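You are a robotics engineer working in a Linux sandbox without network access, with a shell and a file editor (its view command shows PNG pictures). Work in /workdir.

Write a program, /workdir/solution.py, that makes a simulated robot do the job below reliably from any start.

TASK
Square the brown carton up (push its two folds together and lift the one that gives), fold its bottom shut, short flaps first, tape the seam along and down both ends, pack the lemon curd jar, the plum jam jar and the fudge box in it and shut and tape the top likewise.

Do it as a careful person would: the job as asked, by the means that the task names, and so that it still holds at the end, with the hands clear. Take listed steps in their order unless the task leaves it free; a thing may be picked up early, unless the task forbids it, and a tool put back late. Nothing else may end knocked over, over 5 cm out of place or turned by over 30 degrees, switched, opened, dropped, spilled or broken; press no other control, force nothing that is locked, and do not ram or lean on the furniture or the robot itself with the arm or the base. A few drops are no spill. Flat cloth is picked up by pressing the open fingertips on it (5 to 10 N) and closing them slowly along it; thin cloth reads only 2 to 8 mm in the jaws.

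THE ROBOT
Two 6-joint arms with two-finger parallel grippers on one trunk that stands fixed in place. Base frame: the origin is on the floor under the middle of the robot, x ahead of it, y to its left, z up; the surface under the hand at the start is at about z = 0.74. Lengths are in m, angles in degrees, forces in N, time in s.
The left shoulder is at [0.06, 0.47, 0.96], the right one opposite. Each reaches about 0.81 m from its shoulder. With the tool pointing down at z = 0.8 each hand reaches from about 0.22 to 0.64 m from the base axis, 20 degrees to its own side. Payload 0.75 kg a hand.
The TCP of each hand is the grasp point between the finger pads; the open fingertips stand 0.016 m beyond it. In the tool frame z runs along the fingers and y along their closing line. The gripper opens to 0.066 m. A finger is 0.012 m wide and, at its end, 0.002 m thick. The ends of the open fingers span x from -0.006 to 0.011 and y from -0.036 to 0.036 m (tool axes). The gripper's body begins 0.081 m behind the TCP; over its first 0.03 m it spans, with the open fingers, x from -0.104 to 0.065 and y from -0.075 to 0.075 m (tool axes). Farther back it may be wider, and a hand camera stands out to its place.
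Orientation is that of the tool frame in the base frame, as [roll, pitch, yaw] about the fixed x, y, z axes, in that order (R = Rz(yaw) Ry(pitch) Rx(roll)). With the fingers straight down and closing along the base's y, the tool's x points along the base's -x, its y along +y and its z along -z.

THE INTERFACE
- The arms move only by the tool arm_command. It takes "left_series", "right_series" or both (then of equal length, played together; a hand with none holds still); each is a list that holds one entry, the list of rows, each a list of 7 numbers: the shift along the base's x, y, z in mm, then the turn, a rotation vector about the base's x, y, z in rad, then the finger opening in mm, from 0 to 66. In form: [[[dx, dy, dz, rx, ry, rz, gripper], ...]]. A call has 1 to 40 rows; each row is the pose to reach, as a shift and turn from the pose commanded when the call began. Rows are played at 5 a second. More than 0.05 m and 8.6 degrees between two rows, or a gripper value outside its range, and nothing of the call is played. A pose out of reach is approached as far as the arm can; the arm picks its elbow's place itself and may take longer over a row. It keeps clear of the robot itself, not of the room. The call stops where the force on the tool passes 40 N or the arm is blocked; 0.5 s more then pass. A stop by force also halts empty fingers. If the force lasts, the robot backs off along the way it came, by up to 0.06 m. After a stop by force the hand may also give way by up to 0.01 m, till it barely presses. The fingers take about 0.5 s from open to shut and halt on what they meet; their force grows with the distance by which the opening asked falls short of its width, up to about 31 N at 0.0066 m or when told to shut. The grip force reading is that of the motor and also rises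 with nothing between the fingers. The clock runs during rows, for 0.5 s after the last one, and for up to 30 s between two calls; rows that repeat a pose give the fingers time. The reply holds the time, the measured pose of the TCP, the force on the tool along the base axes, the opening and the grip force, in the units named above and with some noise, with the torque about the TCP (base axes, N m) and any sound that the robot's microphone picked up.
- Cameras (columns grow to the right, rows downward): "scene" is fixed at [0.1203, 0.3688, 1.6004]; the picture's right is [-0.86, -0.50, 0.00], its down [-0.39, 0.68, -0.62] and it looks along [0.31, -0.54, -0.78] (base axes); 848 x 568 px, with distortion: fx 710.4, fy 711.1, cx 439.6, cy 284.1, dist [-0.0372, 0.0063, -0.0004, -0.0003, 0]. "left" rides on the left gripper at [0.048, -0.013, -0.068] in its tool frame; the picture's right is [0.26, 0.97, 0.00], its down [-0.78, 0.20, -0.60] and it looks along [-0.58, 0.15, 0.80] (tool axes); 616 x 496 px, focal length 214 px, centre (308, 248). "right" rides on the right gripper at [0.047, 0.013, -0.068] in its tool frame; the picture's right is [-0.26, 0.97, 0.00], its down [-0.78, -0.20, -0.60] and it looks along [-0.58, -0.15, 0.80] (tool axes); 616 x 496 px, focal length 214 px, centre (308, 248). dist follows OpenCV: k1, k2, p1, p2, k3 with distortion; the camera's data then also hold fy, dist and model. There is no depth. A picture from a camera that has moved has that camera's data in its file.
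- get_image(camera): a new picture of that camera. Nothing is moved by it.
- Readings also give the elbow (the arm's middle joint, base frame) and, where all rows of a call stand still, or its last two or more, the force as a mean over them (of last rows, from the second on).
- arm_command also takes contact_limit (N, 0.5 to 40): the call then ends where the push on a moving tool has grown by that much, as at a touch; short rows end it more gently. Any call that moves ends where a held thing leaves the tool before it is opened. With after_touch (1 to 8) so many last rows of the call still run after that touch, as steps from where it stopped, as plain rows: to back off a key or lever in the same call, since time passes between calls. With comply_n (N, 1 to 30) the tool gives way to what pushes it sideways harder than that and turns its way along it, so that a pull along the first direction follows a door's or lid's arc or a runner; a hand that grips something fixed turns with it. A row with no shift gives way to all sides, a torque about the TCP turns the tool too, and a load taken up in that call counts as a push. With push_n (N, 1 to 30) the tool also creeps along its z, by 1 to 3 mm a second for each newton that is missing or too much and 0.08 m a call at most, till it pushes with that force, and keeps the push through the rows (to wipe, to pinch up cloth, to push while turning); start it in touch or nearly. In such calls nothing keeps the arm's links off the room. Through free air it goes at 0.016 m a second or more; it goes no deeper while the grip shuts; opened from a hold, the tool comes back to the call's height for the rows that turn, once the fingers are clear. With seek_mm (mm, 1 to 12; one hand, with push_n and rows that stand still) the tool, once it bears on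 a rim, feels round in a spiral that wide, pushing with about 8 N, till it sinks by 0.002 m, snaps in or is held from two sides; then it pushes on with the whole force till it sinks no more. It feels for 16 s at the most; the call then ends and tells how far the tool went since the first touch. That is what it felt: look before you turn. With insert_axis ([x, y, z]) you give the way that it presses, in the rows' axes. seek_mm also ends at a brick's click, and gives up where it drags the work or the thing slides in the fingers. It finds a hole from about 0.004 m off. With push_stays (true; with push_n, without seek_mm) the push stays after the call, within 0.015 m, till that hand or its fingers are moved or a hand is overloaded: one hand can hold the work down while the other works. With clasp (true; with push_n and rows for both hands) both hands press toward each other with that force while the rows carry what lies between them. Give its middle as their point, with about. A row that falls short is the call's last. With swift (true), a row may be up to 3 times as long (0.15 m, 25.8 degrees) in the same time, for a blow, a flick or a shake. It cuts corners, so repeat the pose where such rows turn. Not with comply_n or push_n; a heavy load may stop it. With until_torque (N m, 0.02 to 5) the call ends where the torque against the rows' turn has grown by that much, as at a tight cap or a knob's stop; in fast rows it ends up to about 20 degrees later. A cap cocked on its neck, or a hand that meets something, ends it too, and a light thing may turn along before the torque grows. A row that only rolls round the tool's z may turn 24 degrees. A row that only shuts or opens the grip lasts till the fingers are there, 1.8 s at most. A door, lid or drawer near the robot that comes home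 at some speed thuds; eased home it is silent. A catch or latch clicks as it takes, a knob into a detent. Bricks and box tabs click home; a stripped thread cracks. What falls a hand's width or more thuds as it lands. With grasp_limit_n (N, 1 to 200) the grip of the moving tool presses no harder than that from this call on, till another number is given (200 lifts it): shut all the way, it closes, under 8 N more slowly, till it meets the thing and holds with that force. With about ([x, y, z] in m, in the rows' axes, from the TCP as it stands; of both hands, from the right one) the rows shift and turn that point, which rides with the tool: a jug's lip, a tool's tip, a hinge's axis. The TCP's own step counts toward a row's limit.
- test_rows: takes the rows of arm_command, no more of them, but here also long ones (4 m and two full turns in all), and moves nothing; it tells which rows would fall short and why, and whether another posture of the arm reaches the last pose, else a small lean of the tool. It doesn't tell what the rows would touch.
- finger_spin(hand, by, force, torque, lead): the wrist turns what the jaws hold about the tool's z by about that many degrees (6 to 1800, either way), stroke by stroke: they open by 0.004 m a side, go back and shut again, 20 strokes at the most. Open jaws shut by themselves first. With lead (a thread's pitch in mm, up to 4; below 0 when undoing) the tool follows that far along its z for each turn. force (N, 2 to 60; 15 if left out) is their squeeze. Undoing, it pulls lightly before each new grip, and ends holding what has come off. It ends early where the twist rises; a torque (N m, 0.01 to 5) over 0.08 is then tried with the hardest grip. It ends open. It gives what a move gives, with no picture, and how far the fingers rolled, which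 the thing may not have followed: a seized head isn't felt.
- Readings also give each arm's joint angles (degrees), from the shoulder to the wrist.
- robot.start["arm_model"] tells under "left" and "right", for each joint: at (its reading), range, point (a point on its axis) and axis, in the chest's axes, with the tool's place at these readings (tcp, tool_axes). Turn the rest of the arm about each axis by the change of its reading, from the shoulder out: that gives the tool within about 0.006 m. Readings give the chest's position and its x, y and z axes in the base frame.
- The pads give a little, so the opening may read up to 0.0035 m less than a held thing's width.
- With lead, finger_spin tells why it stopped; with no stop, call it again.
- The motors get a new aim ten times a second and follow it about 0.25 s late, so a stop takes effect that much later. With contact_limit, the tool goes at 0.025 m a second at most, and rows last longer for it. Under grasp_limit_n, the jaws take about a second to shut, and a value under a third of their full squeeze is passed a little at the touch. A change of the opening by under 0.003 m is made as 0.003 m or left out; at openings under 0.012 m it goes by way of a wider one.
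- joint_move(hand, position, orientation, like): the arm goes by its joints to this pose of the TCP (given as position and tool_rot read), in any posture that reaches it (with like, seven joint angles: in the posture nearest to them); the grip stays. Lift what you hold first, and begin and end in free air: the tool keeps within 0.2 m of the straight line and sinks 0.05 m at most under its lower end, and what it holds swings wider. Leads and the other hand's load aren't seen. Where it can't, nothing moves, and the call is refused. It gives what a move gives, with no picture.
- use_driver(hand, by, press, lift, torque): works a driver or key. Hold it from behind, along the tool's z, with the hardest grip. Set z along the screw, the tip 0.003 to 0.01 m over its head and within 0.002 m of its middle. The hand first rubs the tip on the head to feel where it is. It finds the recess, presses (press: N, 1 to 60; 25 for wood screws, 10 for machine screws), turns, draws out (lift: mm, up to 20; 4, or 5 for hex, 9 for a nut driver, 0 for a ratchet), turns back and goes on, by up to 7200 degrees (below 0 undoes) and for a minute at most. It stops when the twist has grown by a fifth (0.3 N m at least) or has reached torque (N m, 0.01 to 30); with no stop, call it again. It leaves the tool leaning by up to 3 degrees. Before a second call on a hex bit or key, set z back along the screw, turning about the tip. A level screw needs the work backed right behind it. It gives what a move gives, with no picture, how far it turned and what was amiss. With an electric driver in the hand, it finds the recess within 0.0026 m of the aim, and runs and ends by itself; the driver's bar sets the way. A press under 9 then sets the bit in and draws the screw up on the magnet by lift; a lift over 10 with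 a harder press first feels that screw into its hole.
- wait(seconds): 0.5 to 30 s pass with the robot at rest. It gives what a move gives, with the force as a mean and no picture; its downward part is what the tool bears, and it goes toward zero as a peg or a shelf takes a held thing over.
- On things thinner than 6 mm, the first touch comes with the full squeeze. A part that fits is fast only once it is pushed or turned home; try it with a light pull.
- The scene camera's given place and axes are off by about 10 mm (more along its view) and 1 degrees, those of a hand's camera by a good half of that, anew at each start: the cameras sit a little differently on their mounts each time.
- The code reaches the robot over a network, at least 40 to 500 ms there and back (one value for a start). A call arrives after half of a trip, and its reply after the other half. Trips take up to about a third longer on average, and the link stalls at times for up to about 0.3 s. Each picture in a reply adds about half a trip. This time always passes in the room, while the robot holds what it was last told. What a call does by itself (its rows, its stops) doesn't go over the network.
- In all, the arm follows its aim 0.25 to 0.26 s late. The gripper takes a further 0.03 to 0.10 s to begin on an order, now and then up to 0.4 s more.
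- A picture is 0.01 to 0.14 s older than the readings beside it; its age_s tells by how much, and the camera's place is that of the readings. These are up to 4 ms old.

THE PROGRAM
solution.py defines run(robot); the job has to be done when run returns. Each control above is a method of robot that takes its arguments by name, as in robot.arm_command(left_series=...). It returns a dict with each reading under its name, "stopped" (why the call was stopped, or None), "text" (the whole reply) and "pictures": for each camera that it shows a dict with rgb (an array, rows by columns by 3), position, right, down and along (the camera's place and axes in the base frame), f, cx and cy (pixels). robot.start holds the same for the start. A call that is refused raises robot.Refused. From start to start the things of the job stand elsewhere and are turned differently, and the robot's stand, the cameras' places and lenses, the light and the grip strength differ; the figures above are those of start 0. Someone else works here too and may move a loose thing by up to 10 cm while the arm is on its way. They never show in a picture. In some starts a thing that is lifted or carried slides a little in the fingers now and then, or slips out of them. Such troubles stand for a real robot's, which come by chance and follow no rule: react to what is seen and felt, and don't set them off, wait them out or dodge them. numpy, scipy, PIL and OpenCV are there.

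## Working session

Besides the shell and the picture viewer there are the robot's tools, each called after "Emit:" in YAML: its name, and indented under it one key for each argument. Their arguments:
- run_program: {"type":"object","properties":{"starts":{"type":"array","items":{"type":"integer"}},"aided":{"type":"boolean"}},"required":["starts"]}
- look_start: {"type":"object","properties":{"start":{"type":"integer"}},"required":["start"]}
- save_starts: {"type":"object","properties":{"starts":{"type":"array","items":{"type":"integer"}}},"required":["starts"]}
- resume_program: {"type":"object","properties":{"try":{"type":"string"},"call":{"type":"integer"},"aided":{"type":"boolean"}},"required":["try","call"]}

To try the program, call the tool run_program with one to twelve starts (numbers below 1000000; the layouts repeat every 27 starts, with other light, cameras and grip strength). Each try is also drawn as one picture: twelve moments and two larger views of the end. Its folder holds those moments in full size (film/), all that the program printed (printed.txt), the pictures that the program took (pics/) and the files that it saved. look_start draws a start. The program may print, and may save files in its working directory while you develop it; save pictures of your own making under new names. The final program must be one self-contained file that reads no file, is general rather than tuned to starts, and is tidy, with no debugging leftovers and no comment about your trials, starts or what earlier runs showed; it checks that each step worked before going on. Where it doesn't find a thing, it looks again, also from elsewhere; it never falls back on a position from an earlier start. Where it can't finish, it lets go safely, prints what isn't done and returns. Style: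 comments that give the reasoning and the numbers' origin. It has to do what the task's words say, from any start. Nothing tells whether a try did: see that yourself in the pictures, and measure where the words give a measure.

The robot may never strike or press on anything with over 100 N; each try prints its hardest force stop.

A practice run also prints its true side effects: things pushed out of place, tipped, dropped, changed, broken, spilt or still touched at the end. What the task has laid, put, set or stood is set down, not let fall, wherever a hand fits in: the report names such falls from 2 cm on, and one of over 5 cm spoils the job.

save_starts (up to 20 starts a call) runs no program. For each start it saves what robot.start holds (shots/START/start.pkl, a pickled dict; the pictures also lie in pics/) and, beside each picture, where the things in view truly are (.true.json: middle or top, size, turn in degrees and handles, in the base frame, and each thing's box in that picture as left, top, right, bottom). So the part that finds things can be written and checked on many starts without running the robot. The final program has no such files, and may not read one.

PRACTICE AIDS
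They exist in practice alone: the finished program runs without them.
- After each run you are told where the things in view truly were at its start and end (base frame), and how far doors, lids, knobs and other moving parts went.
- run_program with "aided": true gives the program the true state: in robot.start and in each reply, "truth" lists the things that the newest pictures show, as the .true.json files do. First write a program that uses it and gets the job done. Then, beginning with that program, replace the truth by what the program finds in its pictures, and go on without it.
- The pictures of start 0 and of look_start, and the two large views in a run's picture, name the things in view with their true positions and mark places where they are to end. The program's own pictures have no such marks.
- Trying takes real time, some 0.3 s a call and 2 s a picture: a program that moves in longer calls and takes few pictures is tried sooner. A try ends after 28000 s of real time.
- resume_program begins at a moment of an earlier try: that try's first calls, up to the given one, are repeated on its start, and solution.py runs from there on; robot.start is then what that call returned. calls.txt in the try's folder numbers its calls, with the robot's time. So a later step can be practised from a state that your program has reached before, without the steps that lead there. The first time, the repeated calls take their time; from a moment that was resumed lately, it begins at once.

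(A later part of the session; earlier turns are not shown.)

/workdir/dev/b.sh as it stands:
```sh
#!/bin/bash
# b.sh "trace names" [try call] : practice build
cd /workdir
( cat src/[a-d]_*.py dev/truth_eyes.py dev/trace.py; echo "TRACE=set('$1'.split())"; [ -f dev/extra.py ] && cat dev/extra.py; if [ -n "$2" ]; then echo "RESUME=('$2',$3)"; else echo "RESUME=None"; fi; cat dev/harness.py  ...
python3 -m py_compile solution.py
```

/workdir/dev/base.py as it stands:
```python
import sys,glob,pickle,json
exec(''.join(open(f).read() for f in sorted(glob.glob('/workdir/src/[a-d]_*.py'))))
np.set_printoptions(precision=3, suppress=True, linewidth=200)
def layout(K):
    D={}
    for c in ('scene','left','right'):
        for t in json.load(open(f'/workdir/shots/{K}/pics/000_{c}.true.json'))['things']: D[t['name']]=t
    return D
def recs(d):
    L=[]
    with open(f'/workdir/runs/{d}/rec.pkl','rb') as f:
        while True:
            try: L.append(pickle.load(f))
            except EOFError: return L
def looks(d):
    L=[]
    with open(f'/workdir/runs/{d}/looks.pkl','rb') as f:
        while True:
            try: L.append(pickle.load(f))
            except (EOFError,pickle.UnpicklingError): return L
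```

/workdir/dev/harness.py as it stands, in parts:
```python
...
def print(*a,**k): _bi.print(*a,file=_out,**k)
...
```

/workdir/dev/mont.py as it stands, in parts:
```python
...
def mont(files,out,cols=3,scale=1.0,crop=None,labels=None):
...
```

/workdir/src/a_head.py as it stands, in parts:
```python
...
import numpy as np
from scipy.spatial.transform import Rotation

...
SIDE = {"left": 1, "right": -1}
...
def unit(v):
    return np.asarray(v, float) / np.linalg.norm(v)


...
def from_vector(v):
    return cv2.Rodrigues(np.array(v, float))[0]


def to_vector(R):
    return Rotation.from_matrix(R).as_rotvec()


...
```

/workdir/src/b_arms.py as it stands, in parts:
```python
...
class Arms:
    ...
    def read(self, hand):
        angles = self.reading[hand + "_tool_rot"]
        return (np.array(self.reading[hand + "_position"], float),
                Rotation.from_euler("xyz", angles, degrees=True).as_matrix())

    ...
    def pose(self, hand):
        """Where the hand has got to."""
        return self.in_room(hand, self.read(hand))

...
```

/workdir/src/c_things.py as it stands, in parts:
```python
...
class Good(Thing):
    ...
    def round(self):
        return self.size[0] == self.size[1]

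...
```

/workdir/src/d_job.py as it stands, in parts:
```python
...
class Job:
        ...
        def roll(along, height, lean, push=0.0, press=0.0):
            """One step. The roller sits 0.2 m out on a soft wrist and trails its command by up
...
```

View /workdir/v/a.png

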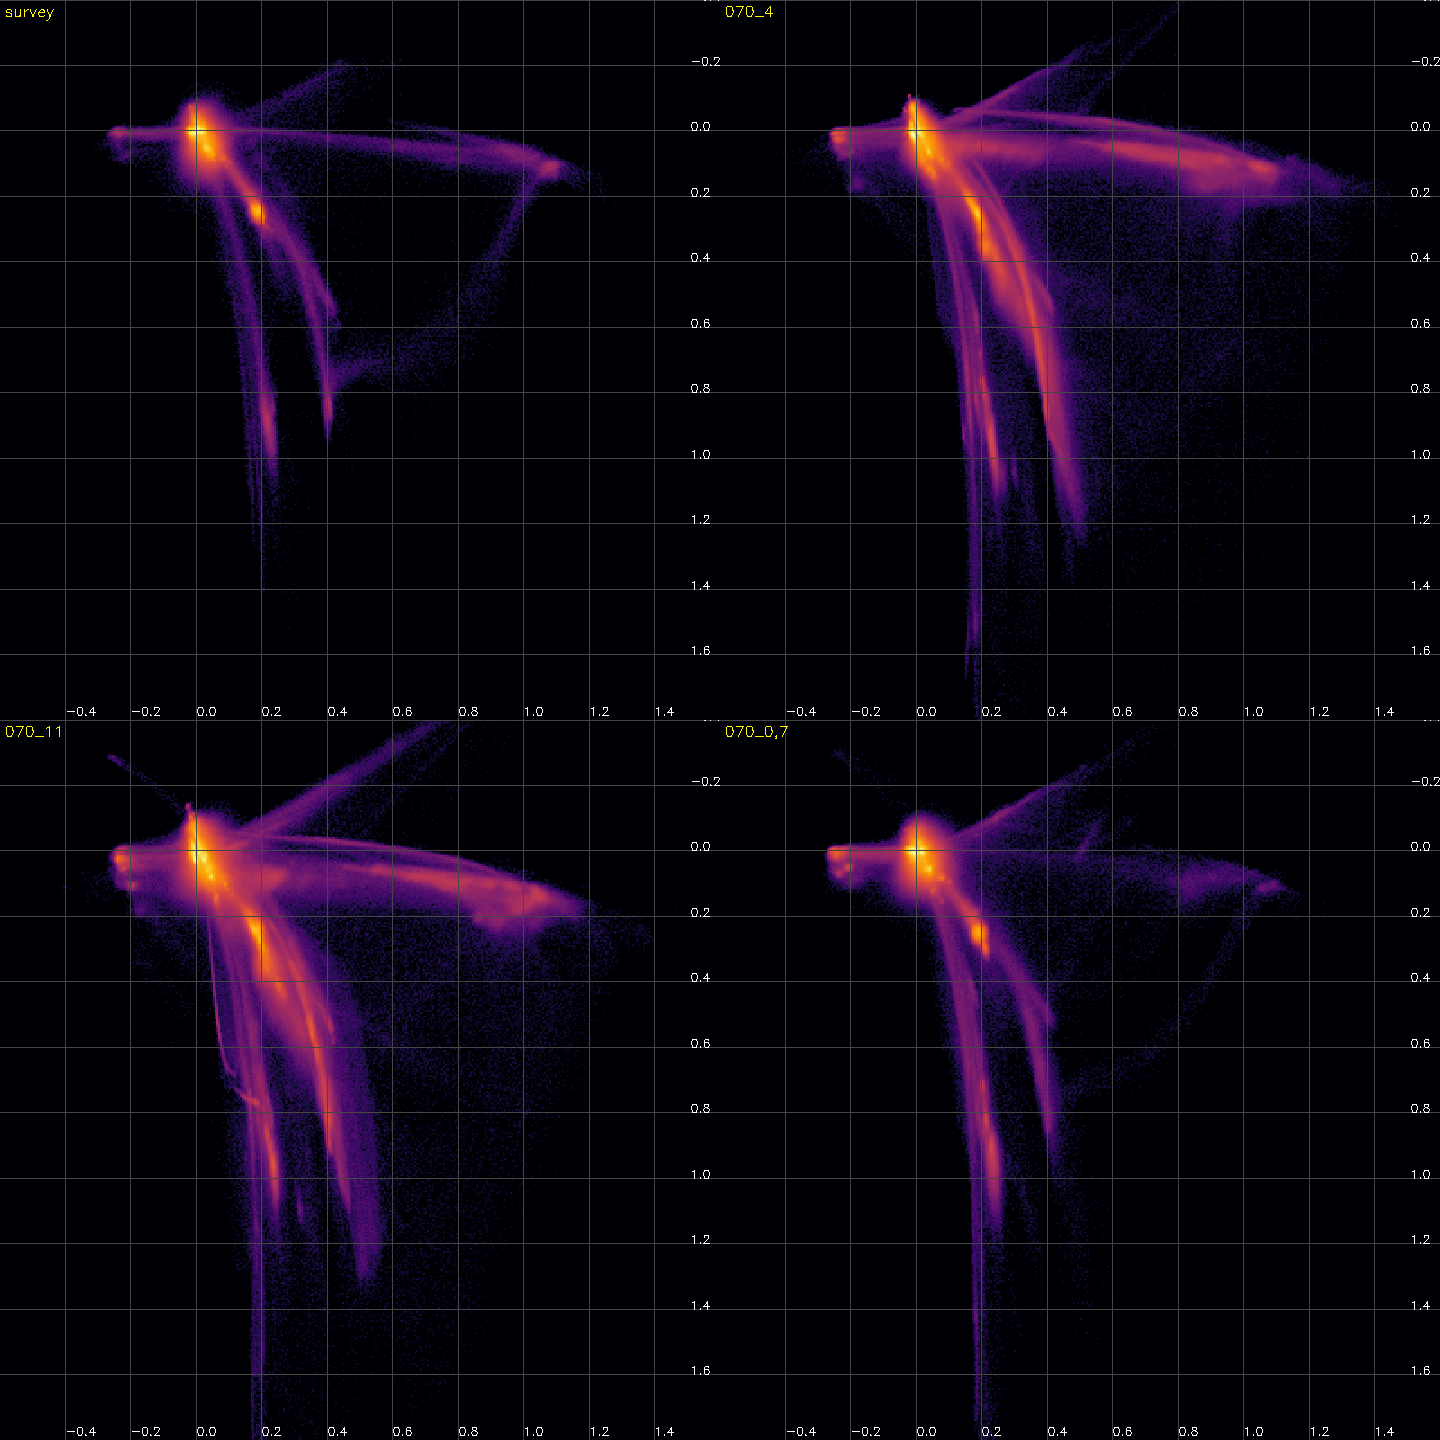

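```bash
cd /workdir && git init -q 2>/dev/null; git add src dev >/dev/null 2>&1; git commit -qm "before vision" >/dev/null 2>&1; git mv src/d_job.py src/g_job.py 2>/dev/null || mv src/d_job.py src/g_job.py
cat > src/d_fit.py <<'E'

# ---------------------------------------------------------------- fitting shapes to pictures

# How much a pixel looks like a thing, from 0 to 1, given r = log(red / green) and
# y = log(green / blue) less those of the table. The things' own (r, y) are noted beside them.
COLOURS = {
    "card": lambda r, y: np.minimum((r + y / 2 - 0.1) / 0.2, (3.3 * r - y + 0.1) / 0.2),    # 0.19, 0.25
    "tape": lambda r, y: np.minimum((r + y / 4 - 0.28) / 0.22, y / 0.3),                    # 0.40, 0.85
    "gun": lambda r, y: (r + y / 4 - 0.22) / 0.2,                                           # tape, or red
    "red": lambda r, y: (r - y / 2 - 0.25) / 0.3,                                           # 1.05, 0.10
    "gold": lambda r, y: np.minimum((y - 2.3 * np.abs(r)) / 0.3, (y - 0.15) / 0.4),         # 0.22, 0.90
    "teal": lambda r, y: (-r - 0.04) / 0.14,                                                # -0.23, 0.02
}
NEAR = 0.01    # shapes are cut off this far in front of the lens


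class View:
    """A hand camera's picture, with the pose that the hand was read to have."""

    def __init__(self, hand, picture, pose, mount, white):
        self.hand, self.read, self.mount = hand, pose, mount
        self.pose = pose
        self.focal, self.middle = picture["f"], np.array([picture["cx"], picture["cy"]]) - 0.5
        self.rgb = picture["rgb"].astype(np.float32)
        log = np.log(cv2.GaussianBlur(self.rgb, (0, 0), 0.8) + 4) - np.log(white + 4).astype(np.float32)
        self.r, self.y, self.light = log[..., 0] - log[..., 1], log[..., 1] - log[..., 2], np.exp(log[..., 0])
        self.fields = {}

    def field(self, colour):
        """How much each pixel has a colour. It is NaN on the dark grey robot, which may hide a
        thing, and wherever it is too dark to tell."""
        if colour not in self.fields:
            grey = np.hypot(self.r, self.y) < 0.25
            self.fields[colour] = np.where(self.light < np.where(grey, 0.5, 0.14), np.nan,
                                           np.clip(COLOURS[colour](self.r, self.y), 0, 1)).astype(np.float32)
        return self.fields[colour]

    def camera(self):
        p, R = self.pose
        return p + R @ self.mount[0], R @ self.mount[1]

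    def local(self, points):
        eye, axes = self.camera()
        return (points - eye) @ axes

    def pixels(self, local):
        return self.middle + self.focal * local[:, :2] / np.maximum(local[:, 2:], NEAR)

    def at_height(self, pixel, z):
        """The point at this height that a pixel shows; or None."""
        eye, axes = self.camera()
        ray = axes @ np.r_[(pixel - self.middle) / self.focal, 1]
        return eye + ray * (z - eye[2]) / ray[2] if ray[2] < -0.1 else None

    @staticmethod
    def sample(image, pixels):
        return cv2.remap(image, pixels.astype(np.float32), None, cv2.INTER_LINEAR, borderValue=(np.nan,) * 3)

    def outline(self, parts, shown):
        """Points on the outline of convex parts, where it belongs to the first `shown` of them:
        each as a mix of all their corners, and with its outward direction in the picture."""
        corners = self.local(np.vstack(parts))
        every, covered = np.eye(len(corners)), np.zeros(self.rgb.shape[:2], np.float32)
        mixes, normals, first = [every[:0]], [np.zeros((0, 2))], 0
        for number, part in enumerate(parts):
            mix, first = every[first:first + len(part)], first + len(part)
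            depth = mix @ corners[:, 2]
            i, j = np.nonzero((depth > NEAR)[:, None] & (depth <= NEAR))
            cut = ((depth[i] - NEAR) / (depth[i] - depth[j]))[:, None]
            mix = np.vstack([mix[depth > NEAR], (1 - cut) * mix[i] + cut * mix[j]])
            if len(mix) < 3:
                continue
            pixels = self.pixels(mix @ corners)
            hull = cv2.convexHull(pixels.astype(np.float32), returnPoints=False)[:, 0]
            cv2.fillConvexPoly(covered, np.round(16 * pixels[hull]).astype(np.int32), 1, shift=4)
            for a, b in zip(hull, np.roll(hull, -1)) if number < shown else ():
                # A point every 3 mm or so, and closer on what is right before the lens.
                step = np.clip(0.04 * (mix[[a, b]] @ corners[:, 2]).max(), 0.001, 0.003)
                count = int(np.linalg.norm((mix[b] - mix[a]) @ corners) / step) + 1
                mixes.append(mix[a] + ((np.arange(count) + 0.5) / count)[:, None] * (mix[b] - mix[a]))
                normals.append(np.tile(unit((pixels[b] - pixels[a])[::-1] * (1, -1)), (count, 1)))
        mixes, normals = np.vstack(mixes), np.vstack(normals)
        if not len(mixes):
            return mixes, normals
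        pixels = self.pixels(mixes @ corners)
        outer = (self.sample(covered, pixels[:, None] + np.array([[2.0], [4.0]]) * normals[:, None]) < 0.5).all(axis=1)
        return mixes[outer], normals[outer]

    def edges(self, colour, pixels, normals, reach):
        """How far along its normal from each pixel the colour ends, if within reach; else NaN.
        Also tells where both sides of the pixel can be seen at all."""
        window = int(np.clip(reach / 4, 2, 6))
        steps = np.arange(-reach - window - 1, reach + window + 2)
        line = pixels[:, None] + steps[:, None] * normals[:, None]
        runs = sliding_window_view(self.sample(self.field(colour), line), window, axis=1).mean(axis=2)
        drop = runs[:, :2 * reach + 1] - runs[:, -2 * reach - 1:]
        offsets = np.arange(-reach, reach + 1)
        best = (np.nan_to_num(drop) - 0.3 * np.abs(offsets) / reach).argmax(axis=1)
        rows = np.arange(len(best))
        # The colour scales are not linear, so the exact place is where the raw picture is steepest.
        steep = np.nan_to_num(np.diff(self.sample(self.rgb, line), axis=1) ** 2).sum(axis=2) + 1
        around = np.arange(-2, 2)
        weight = steep[rows[:, None], (best + window + 1)[:, None] + around]
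        place = offsets[best] + weight @ (around + 0.5) / weight.sum(axis=1)
        return np.where(np.nan_to_num(drop[rows, best]) > 0.35, place, np.nan), np.isfinite(drop[:, reach])


def fit(shape, guess, spread, views, colour, slack, reach=60, shown=99):
    """Fits a shape to the outline that it has in some views, together with the hands' errors.

    `shape(values)` gives convex parts as arrays of corners. `spread` says how far each value may
    be from its guess. `slack(view)` is a matrix whose columns are the likely ways, as shift and
    turn, in which the hand may be off the view's pose; that pose is moved by the fit.
    Returns the values and, for each view, how many points of the outline were confirmed and how
    many were in plain sight.
    """
    guess, spread = np.array(guess, float), np.array(spread, float)
    slacks, starts = [slack(view) for view in views], [view.pose for view in views]
    ends = np.cumsum([len(guess)] + [s.shape[1] for s in slacks])
    state, tally = np.zeros(ends[-1]), []    # in units of the spreads
    for reach in [max(3, int(reach * 0.7 ** max(0, i - 1))) for i in range(12)]:
        values = guess + spread * state[:ends[0]]
        parts = shape(values)
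        corners = np.vstack(parts)
        moves = np.array([(np.vstack(shape(values + 0.01 * change)) - corners) / 0.01 for change in np.diag(spread)])
        rows, misses, noises, tally = [], [], [], []
        for i, view in enumerate(views):
            mixes, normals = view.outline(parts, shown)
            tally.append((0, 0))
            if not len(mixes):
                continue
            points = mixes @ corners
            local = view.local(points)
            miss, plain = view.edges(colour, view.pixels(local), normals, reach)
            found = np.isfinite(miss)
            close = np.nan_to_num(np.abs(miss), nan=99) < 2 + 0.001 * view.focal / local[:, 2]
            tally[i] = close.sum(), (close | plain).sum()
            # How the point moves along its normal in the picture when it moves in the room.
            slope = np.c_[normals, -(normals * local[:, :2]).sum(axis=1) / local[:, 2]] * view.focal / local[:, 2:]
            slope = slope @ view.camera()[1].T
            row = np.zeros((len(points), ends[-1]))
            row[:, :ends[0]] = ((mixes @ moves.reshape(len(guess), len(corners), 3)) * slope).sum(axis=2).T
            row[:, ends[i]:ends[i + 1]] = -np.c_[slope, np.cross(points - view.pose[0], slope)] @ slacks[i]
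            # Half a pixel and half a millimetre, but as if an outline held only 20 such findings,
            # since neighbouring points share their faults.
            noise = (0.5 + 0.0005 * view.focal / local[:, 2]) * np.sqrt(max(1, found.sum() / 20))
            rows, misses, noises = rows + [row[found]], misses + [miss[found]], noises + [noise[found]]
        if not rows:
            break
        rows, misses, noises = np.vstack(rows), np.concatenate(misses), np.concatenate(noises)
        step = np.zeros_like(state)
        for _ in range(4):    # points that do not follow the others lose their say
            weight = 1 / (noises ** 2 + reach ** 2 / 10) / (1 + ((misses - rows @ step) / (0.7 + reach / 6)) ** 2) ** 2
            step = np.linalg.solve(rows.T * weight @ rows + np.eye(len(state)), rows.T * weight @ misses - state)
        state += step
        for i, view in enumerate(views):
            off = slacks[i] @ state[ends[i]:ends[i + 1]]
            view.pose = starts[i][0] + off[:3], from_vector(off[3:]) @ starts[i][1]
    return guess + spread * state[:ends[0]], np.array(tally), state

E
sed -i 's/^from scipy.spatial.transform import Rotation/from numpy.lib.stride_tricks import sliding_window_view\nfrom scipy.spatial.transform import Rotation/' src/a_head.py
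sed -i 's/\[a-d\]_\*/[a-g]_*/' dev/base.py dev/b.sh dev/dry.py
cat > dev/c4.py <<'E'
exec(open('/workdir/dev/base.py').read())
sys.path.insert(0,'/workdir/dev'); from mont import mont
ims=[];lab=[]
for r in ('070_start4','070_start11'):
  L=looks(r)
  for l in L[:60:12]:
    for h in l['pics']:
        if h=='scene': continue
        c=l['pics'][h]; s=l['reading']; p=np.array(s[h+'_position']); R=Rotation.from_euler('xyz',s[h+'_tool_rot'],degrees=True).as_matrix()
        C=np.column_stack([c['right'],c['down'],c['along']]); t=R.T@(c['position']-p); M=R.T@C
        print(r,h,np.round(t*1000,1),np.round(Rotation.from_matrix(M).as_euler('xyz',degrees=True),1),s[h+'_gripper_width'])
  for h in SIDE:
    st=[cv2.imdecode(l['pics'][h]['rgb'],1) for l in L if h in l['pics'] and abs(l['reading'][h+'_gripper_width']-0.066)<0.0006]
    ims.append(np.max(st[:4],axis=0)[:,:,::-1].copy()); lab.append(f'{r} {h} {len(st)}')
mont(ims,'v/a.png',2,1.25,labels=lab)
E
python3 dev/c4.py
```

```text
070_start4 left [ 47.4 -13.8 -67.9] [-36.6   0.1  75.2] 0.0659
070_start4 right [ 48.   12.9 -68.7] [-36.6   0.1 104.9] 0.0659
070_start4 right [ 47.3  12.  -69. ] [-36.4  -0.2 104.9] 0.0655
070_start4 right [ 48.2  11.9 -68.2] [-36.6  -0.  105. ] 0.0562
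070_start4 left [ 47.  -12.7 -67.2] [-36.6   0.1  75.1] 0.0
070_start4 right [ 47.6  13.2 -67.7] [-36.6   0.1 105. ] 0.0
070_start4 right [ 47.3  13.4 -68.8] [-36.7   0.1 104.9] 0.0659
070_start11 left [ 46.  -12.3 -67.6] [-36.7  -0.   75.2] 0.066
070_start11 right [ 48.4  12.1 -68.3] [-36.6  -0.1 104.8] 0.066
070_start11 left [ 46.9 -12.5 -67.1] [-36.6   0.1  75.2] 0.066
070_start11 right [ 47.5  12.8 -68.7] [-36.6  -0.  104.9] 0.0497
070_start11 right [ 48.1  12.  -68.2] [-36.7  -0.  104.8] 0.0658
```

View /workdir/v/a.png

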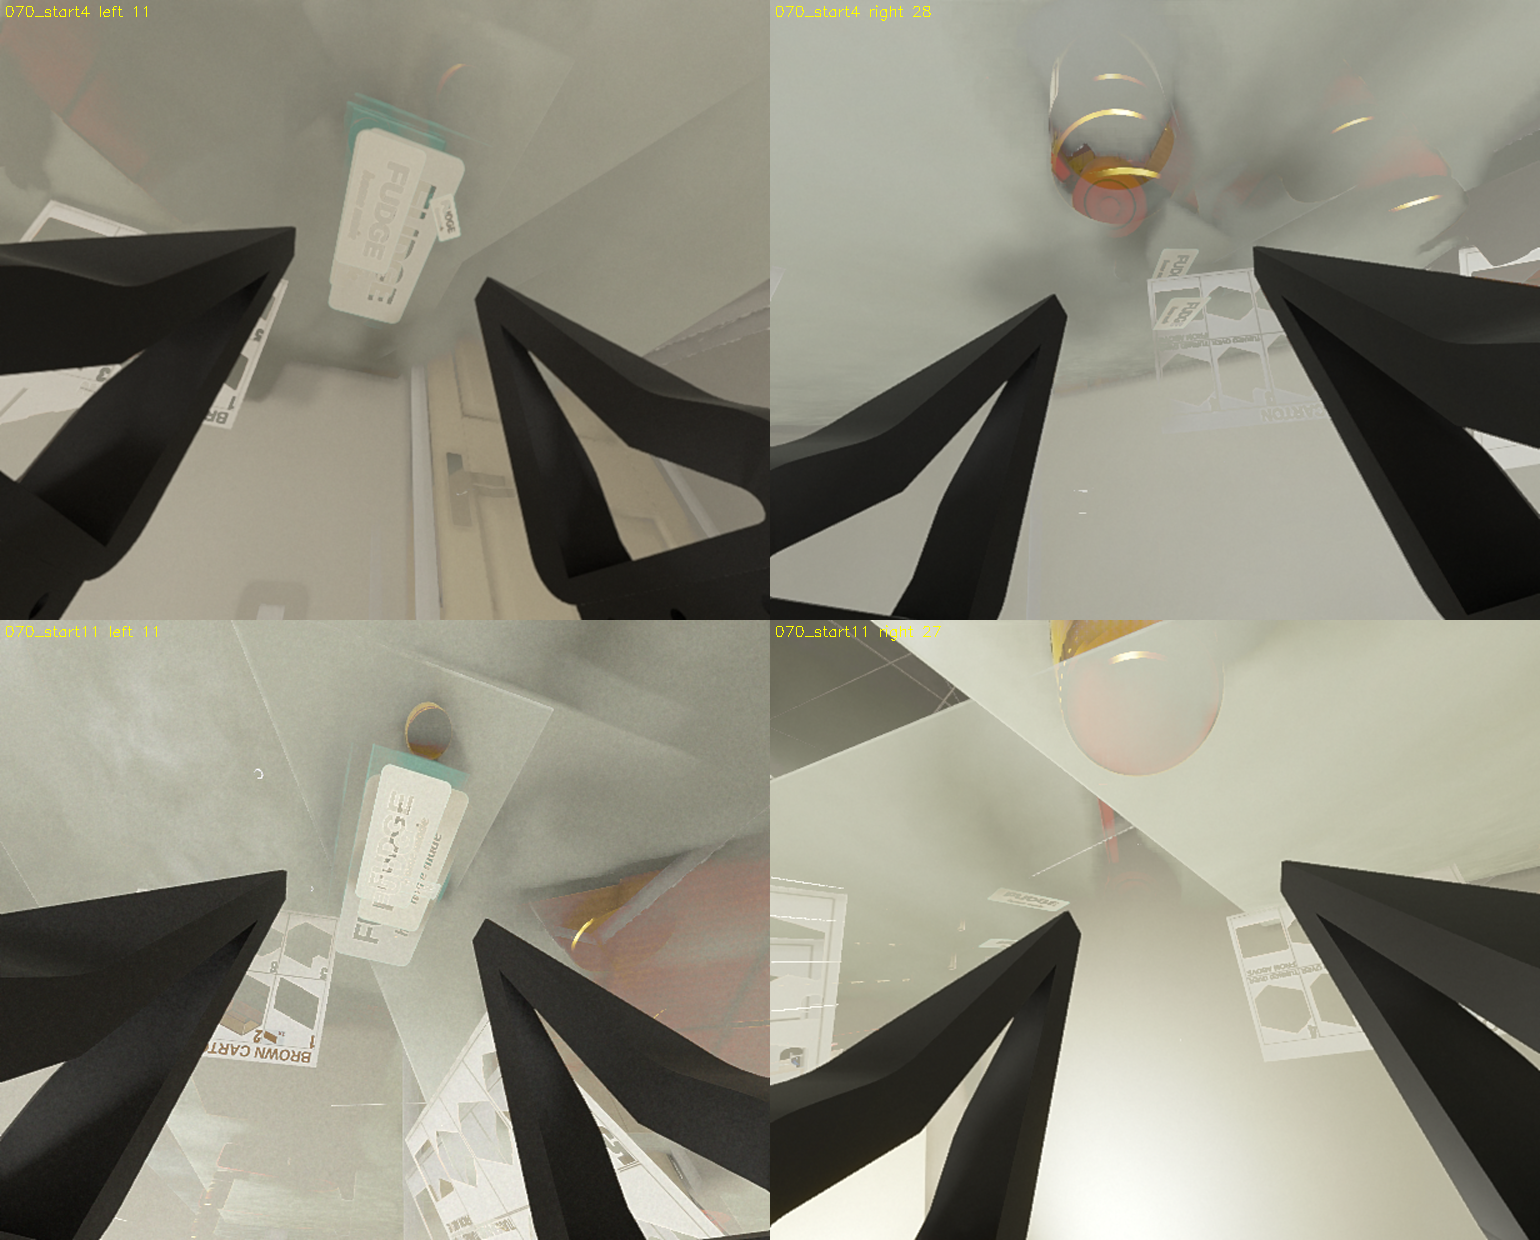

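```bash
cd /workdir && cat > dev/vis.py <<'E'
exec(open('/workdir/dev/base.py').read())
sys.path.insert(0,'/workdir/dev'); from mont import mont
def dec(p): return dict(p,rgb=cv2.imdecode(p['rgb'],1)) if p['rgb'].ndim<3 else p
def readpose(s,h): return np.array(s[h+'_position']),Rotation.from_euler('xyz',s[h+'_tool_rot'],degrees=True).as_matrix()
def nominal(h): return np.array([0.0475,-0.0127*SIDE[h],-0.068]),Rotation.from_euler('xyz',[-36.65,0,90-14.85*SIDE[h]],degrees=True).as_matrix()
def whiteof(rgb):
    px=rgb.reshape(-1,3).astype(np.float32); return np.median(px[px[:,1]>np.percentile(px[:,1],60)],axis=0)
def draw(view,parts,colour,shown=99,gain=1.3):
    im=np.clip(view.rgb[:,:,::-1]*gain,0,255).astype(np.uint8).copy()
    mixes,normals=view.outline(parts,shown)
    if len(mixes):
        px=view.pixels(view.local(mixes@np.vstack(parts))); miss,plain=view.edges(colour,px,normals,3)
        for p,m,pl in zip(px,miss,plain):
            cv2.circle(im,tuple(np.round(p*16).astype(int)),18,(0,255,0) if abs(m)<2.5 else (0,0,255) if pl else (255,128,0),-1,cv2.LINE_AA,4)
    return im
E
cat > dev/c5.py <<'E'
exec(open('/workdir/dev/vis.py').read())
views=[]
for k in range(12):
    L=recs(f'054_start{k}'); l=looks(f'054_start{k}')[0]
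    for h in SIDE:
        a,b=dec(L[0][2]['pictures'][h]),dec(l['pics'][h]); W=whiteof(b['rgb'])
        v=View(h,dict(b,rgb=np.maximum(a['rgb'],b['rgb'])),(np.zeros(3),np.eye(3)),nominal(h),W); v.fields['dark']=np.clip((0.62-v.light)/0.25,0,1); views.append(v); v.k=k
def shape(g):
    x0,x1,t0,a,b,t,dy,dw=g; w=0.033+dw
    return [np.array([(x,s*(w+y),0.016) for x in (x0,x1) for y in (0,t0)]+[(x,s*(w+y),-0.012) for x in (a,b) for y in (dy,t)]) for s in (-1,1)]
g=[-0.005,0.005,0.002,-0.015,0.017,0.01,0,0]
sl=lambda v:np.diag([0.005]*3+[0.012]*3)
for it in range(3):
    for v in views: v.pose=v.read
    if it: 
        for v in views: fit(lambda x:shape(g),[0],[1],[v],'dark',sl,40)
        keep=[v.pose for v in views]
    g,t,st=fit(shape,g,[0.002,0.002,0.0005,0.004,0.004,0.004,0.0005,0.0005],views,'dark',sl,40 if not it else 5)
    print(np.round(g*1000,2))
    E=np.array([np.r_[1000*v.pose[0],np.degrees(to_vector(v.pose[1]))] for v in views]); print(E[0::2].mean(0),E[1::2].mean(0),E.std(0))
print(E[:,:]); print(t.T)
mont([draw(v,shape(g),'dark')[120:420,100:520] for v in views[:12]],'v/a.png',4,0.95)
E
python3 dev/c5.py
```

```text
[ -3.02   6.92   1.81 -10.    13.54  11.12   1.04   0.43]
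[-1.715  0.492 -0.377  0.122 -0.032 -0.085] [-0.519  0.134  1.584 -0.088  0.022 -0.005] [3.675 2.687 4.853 0.165 0.073 0.234]
[ -2.94   7.07   1.68 -11.03  13.05  12.89   1.71   0.37]
[-1.66   0.434 -0.336  0.162 -0.047 -0.065] [-0.615  0.229  2.171 -0.117  0.027 -0.043] [3.902 2.687 5.293 0.203 0.136 0.266]
[ -2.88   7.15   1.62 -11.68  12.88  13.64   2.11   0.35]
[-1.82   0.307  0.289  0.13  -0.034 -0.106] [-0.573  0.265  2.222 -0.066  0.029 -0.054] [3.921 2.725 4.583 0.188 0.124 0.301]
[[ -2.148   2.487   5.004   0.123   0.01   -0.146]
 [  8.04    1.524  -4.615  -0.107   0.049   0.126]
 [  3.903  -1.304  -7.516   0.289   0.116  -0.36 ]
 [ -2.18    2.204  -2.056  -0.138  -0.111   0.006]
 [ -3.666   4.525   0.726  -0.059  -0.224   0.106]
 [ -0.238   1.738   2.866  -0.15   -0.13   -0.104]
 [ -2.797   1.662   4.564   0.106  -0.051   0.026]
 [  0.089  -1.686   3.171   0.219  -0.019  -0.482]
 [ -4.357  -0.838   0.954   0.284  -0.072  -0.288]
 [ -0.536   0.208   6.999  -0.087   0.147  -0.037]
 [ -2.6    -2.444  -7.507   0.349  -0.103  -0.686]
 [  0.131   0.025   2.624  -0.041   0.142  -0.106]
 [  0.137   1.553  -1.623  -0.154   0.083   0.235]
 [-11.936  -0.929   6.274   0.141  -0.103  -0.449]
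 [ -8.793  -3.035  -1.178   0.171  -0.232  -0.05 ]
 [  1.268  -2.345  -4.097  -0.023  -0.001   0.14 ]
 [  1.624  -2.603   2.094  -0.178   0.13    0.461]
 [  4.133   1.789  -3.666  -0.091   0.086   0.028]
 [ -1.153   6.943   0.276   0.383  -0.057  -0.658]
 [ -4.011   0.818   9.574  -0.048   0.192  -0.193]
 [ -2.454  -2.861  -0.274   0.012  -0.167   0.231]
 [ -1.372   4.612   3.528  -0.148   0.142  -0.116]
 [  0.468  -0.397   7.952   0.236   0.163  -0.146]
 [ -0.266  -4.777   6.06   -0.324  -0.047   0.54 ]]
[[53 53 54 53 53 53 53 53 53 53 40 53 53 53 53 53 53 53 53 53 53 53 53 36]
 [80 78 78 78 78 78 79 78 78 80 78 78 78 80 78 78 78 78 78 80 78 78 80 80]]
```

View /workdir/v/a.png

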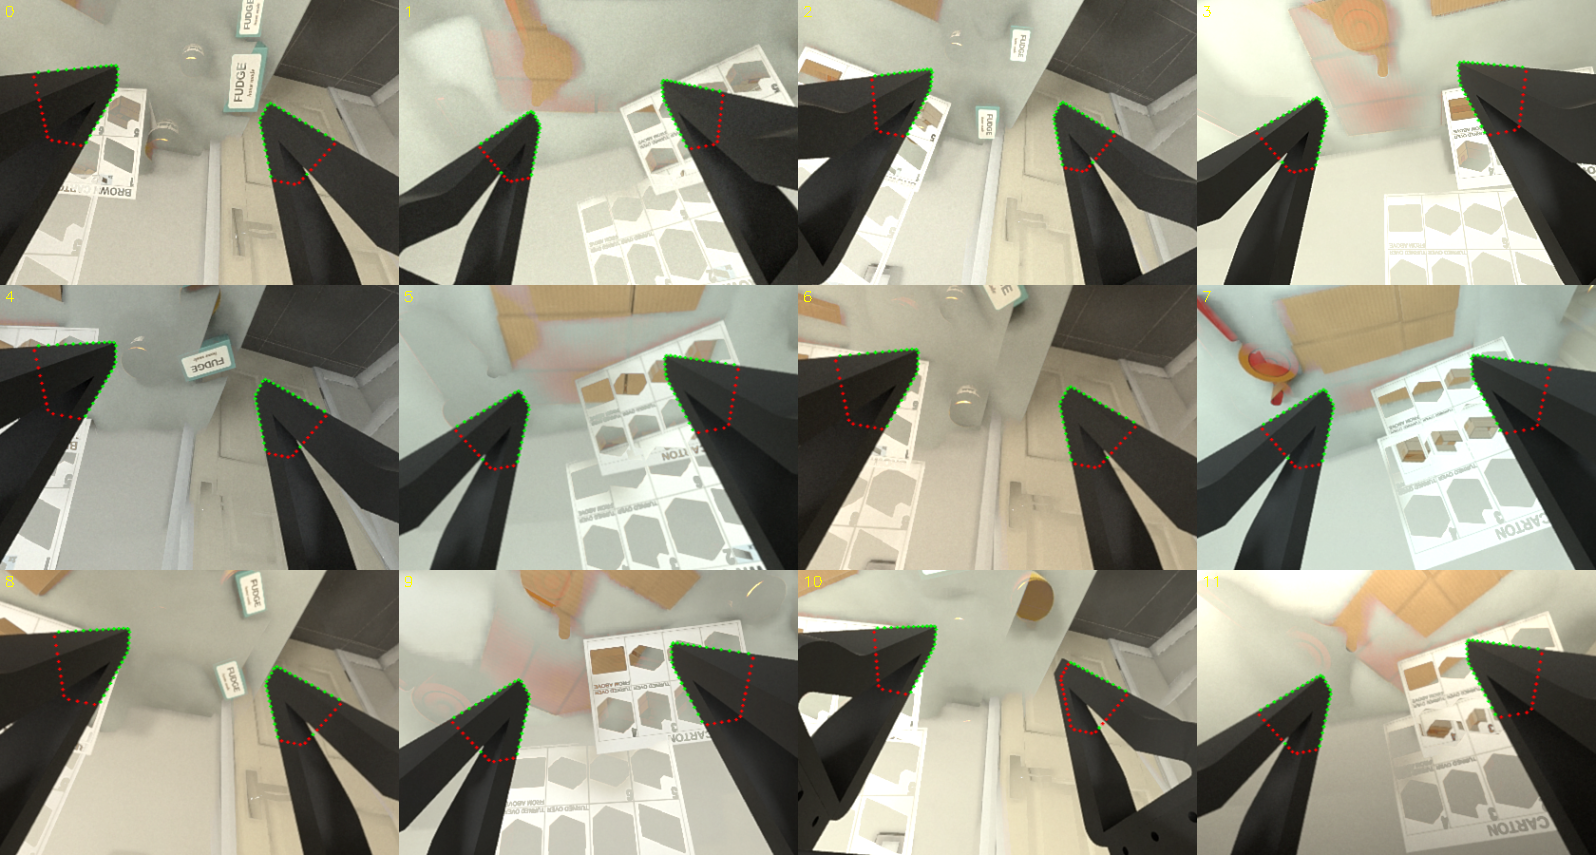

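```bash
cd /workdir && python3 - <<'E'
s=open('src/d_fit.py').read()
s=s.replace("""        for _ in range(4):    # points that do not follow the others lose their say
            weight = 1 / (noises ** 2 + reach ** 2 / 10) / (1 + ((misses - rows @ step) / (0.7 + reach / 6)) ** 2) ** 2
""","""        for share in (2, 1, 0.5, 0.3, 0.2):    # points that do not follow the others lose their say
            weight = 1 / (noises ** 2 + reach ** 2 / 10) / (1 + ((misses - rows @ step) / (1 + share * reach)) ** 2) ** 2
""")
open('src/d_fit.py','w').write(s)
s=open('dev/c5.py').read()
s=s.replace("g=[-0.005,0.005,0.002,-0.015,0.017,0.01,0,0]","g=[-0.0025,0.0075,0.0018,-0.012,0.013,0.0136,0.0015,0.0003]").replace("[0.005]*3+[0.012]*3","[0.007]*3+[0.012]*3").replace("print(E[:,:]);","print(E[[10,23]]);").replace("views[:12]","[views[10],views[23]]")
open('dev/c5.py','w').write(s)
E
python3 dev/c5.py; python3 - <<'E'
exec(open('/workdir/dev/vis.py').read())
L=looks('070_start4')
sel=[(1,'right'),(2,'right'),(5,'right'),(7,'left'),(8,'left'),(11,'right'),(13,'right'),(15,'left'),(15,'right'),(16,'left'),(16,'right'),(17,'left'),(17,'right'),(20,'left'),(20,'right'),(21,'left'),(21,'right'),(22,'right'),(23,'left'),(23,'right')]
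mont([dec(L[i]['pics'][h])['rgb'][:330,:,::-1].copy() for i,h in sel],'v/a.png',4,0.64,labels=[f"{i} {h} {L[i]['tag']}" for i,h in sel])
sel=[(24,'right'),(25,'right'),(26,'right'),(40,'left'),(40,'right'),(43,'right'),(44,'right'),(47,'right'),(48,'right'),(51,'right'),(52,'right'),(53,'left'),(53,'right'),(54,'right'),(57,'right'),(60,'right')]
mont([dec(L[i]['pics'][h])['rgb'][:400,:,::-1].copy() for i,h in sel],'v/b.png',4,0.64,labels=[f"{i} {h} {L[i]['tag']}" for i,h in sel])
E
```

```text
[ -1.99   8.03   1.69 -11.13  11.9   19.42   2.28   0.18]
[-0.989  0.447  0.239  0.005  0.008  0.07 ] [-0.009  0.062  3.114  0.077 -0.005 -0.22 ] [3.945 2.855 5.413 0.117 0.054 0.244]
[ -1.86   8.09   1.67 -11.79  12.62  17.32   2.69   0.02]
[-1.08   0.467  0.577  0.013  0.008  0.049] [-0.128  0.028  3.429  0.091 -0.004 -0.236] [3.939 2.855 5.511 0.154 0.114 0.283]
[ -1.86   8.04   1.66 -11.83  13.34  14.95   2.72   0.  ]
[-1.131  0.45   0.574  0.005 -0.005 -0.041] [-0.205  0.039  3.424  0.085  0.017 -0.148] [3.908 2.858 5.52  0.158 0.118 0.25 ]
[[  0.179  -1.348 -13.544  -0.004  -0.046  -0.107]
 [ -1.393  -6.742  11.243   0.21   -0.255  -0.255]]
[[53 53 54 53 53 53 53 53 54 53 53 53 54 52 53 54 54 54 53 53 53 53 54 53]
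 [80 78 78 78 79 78 80 79 79 80 78 78 78 81 80 78 78 78 78 81 78 79 80 81]]
```

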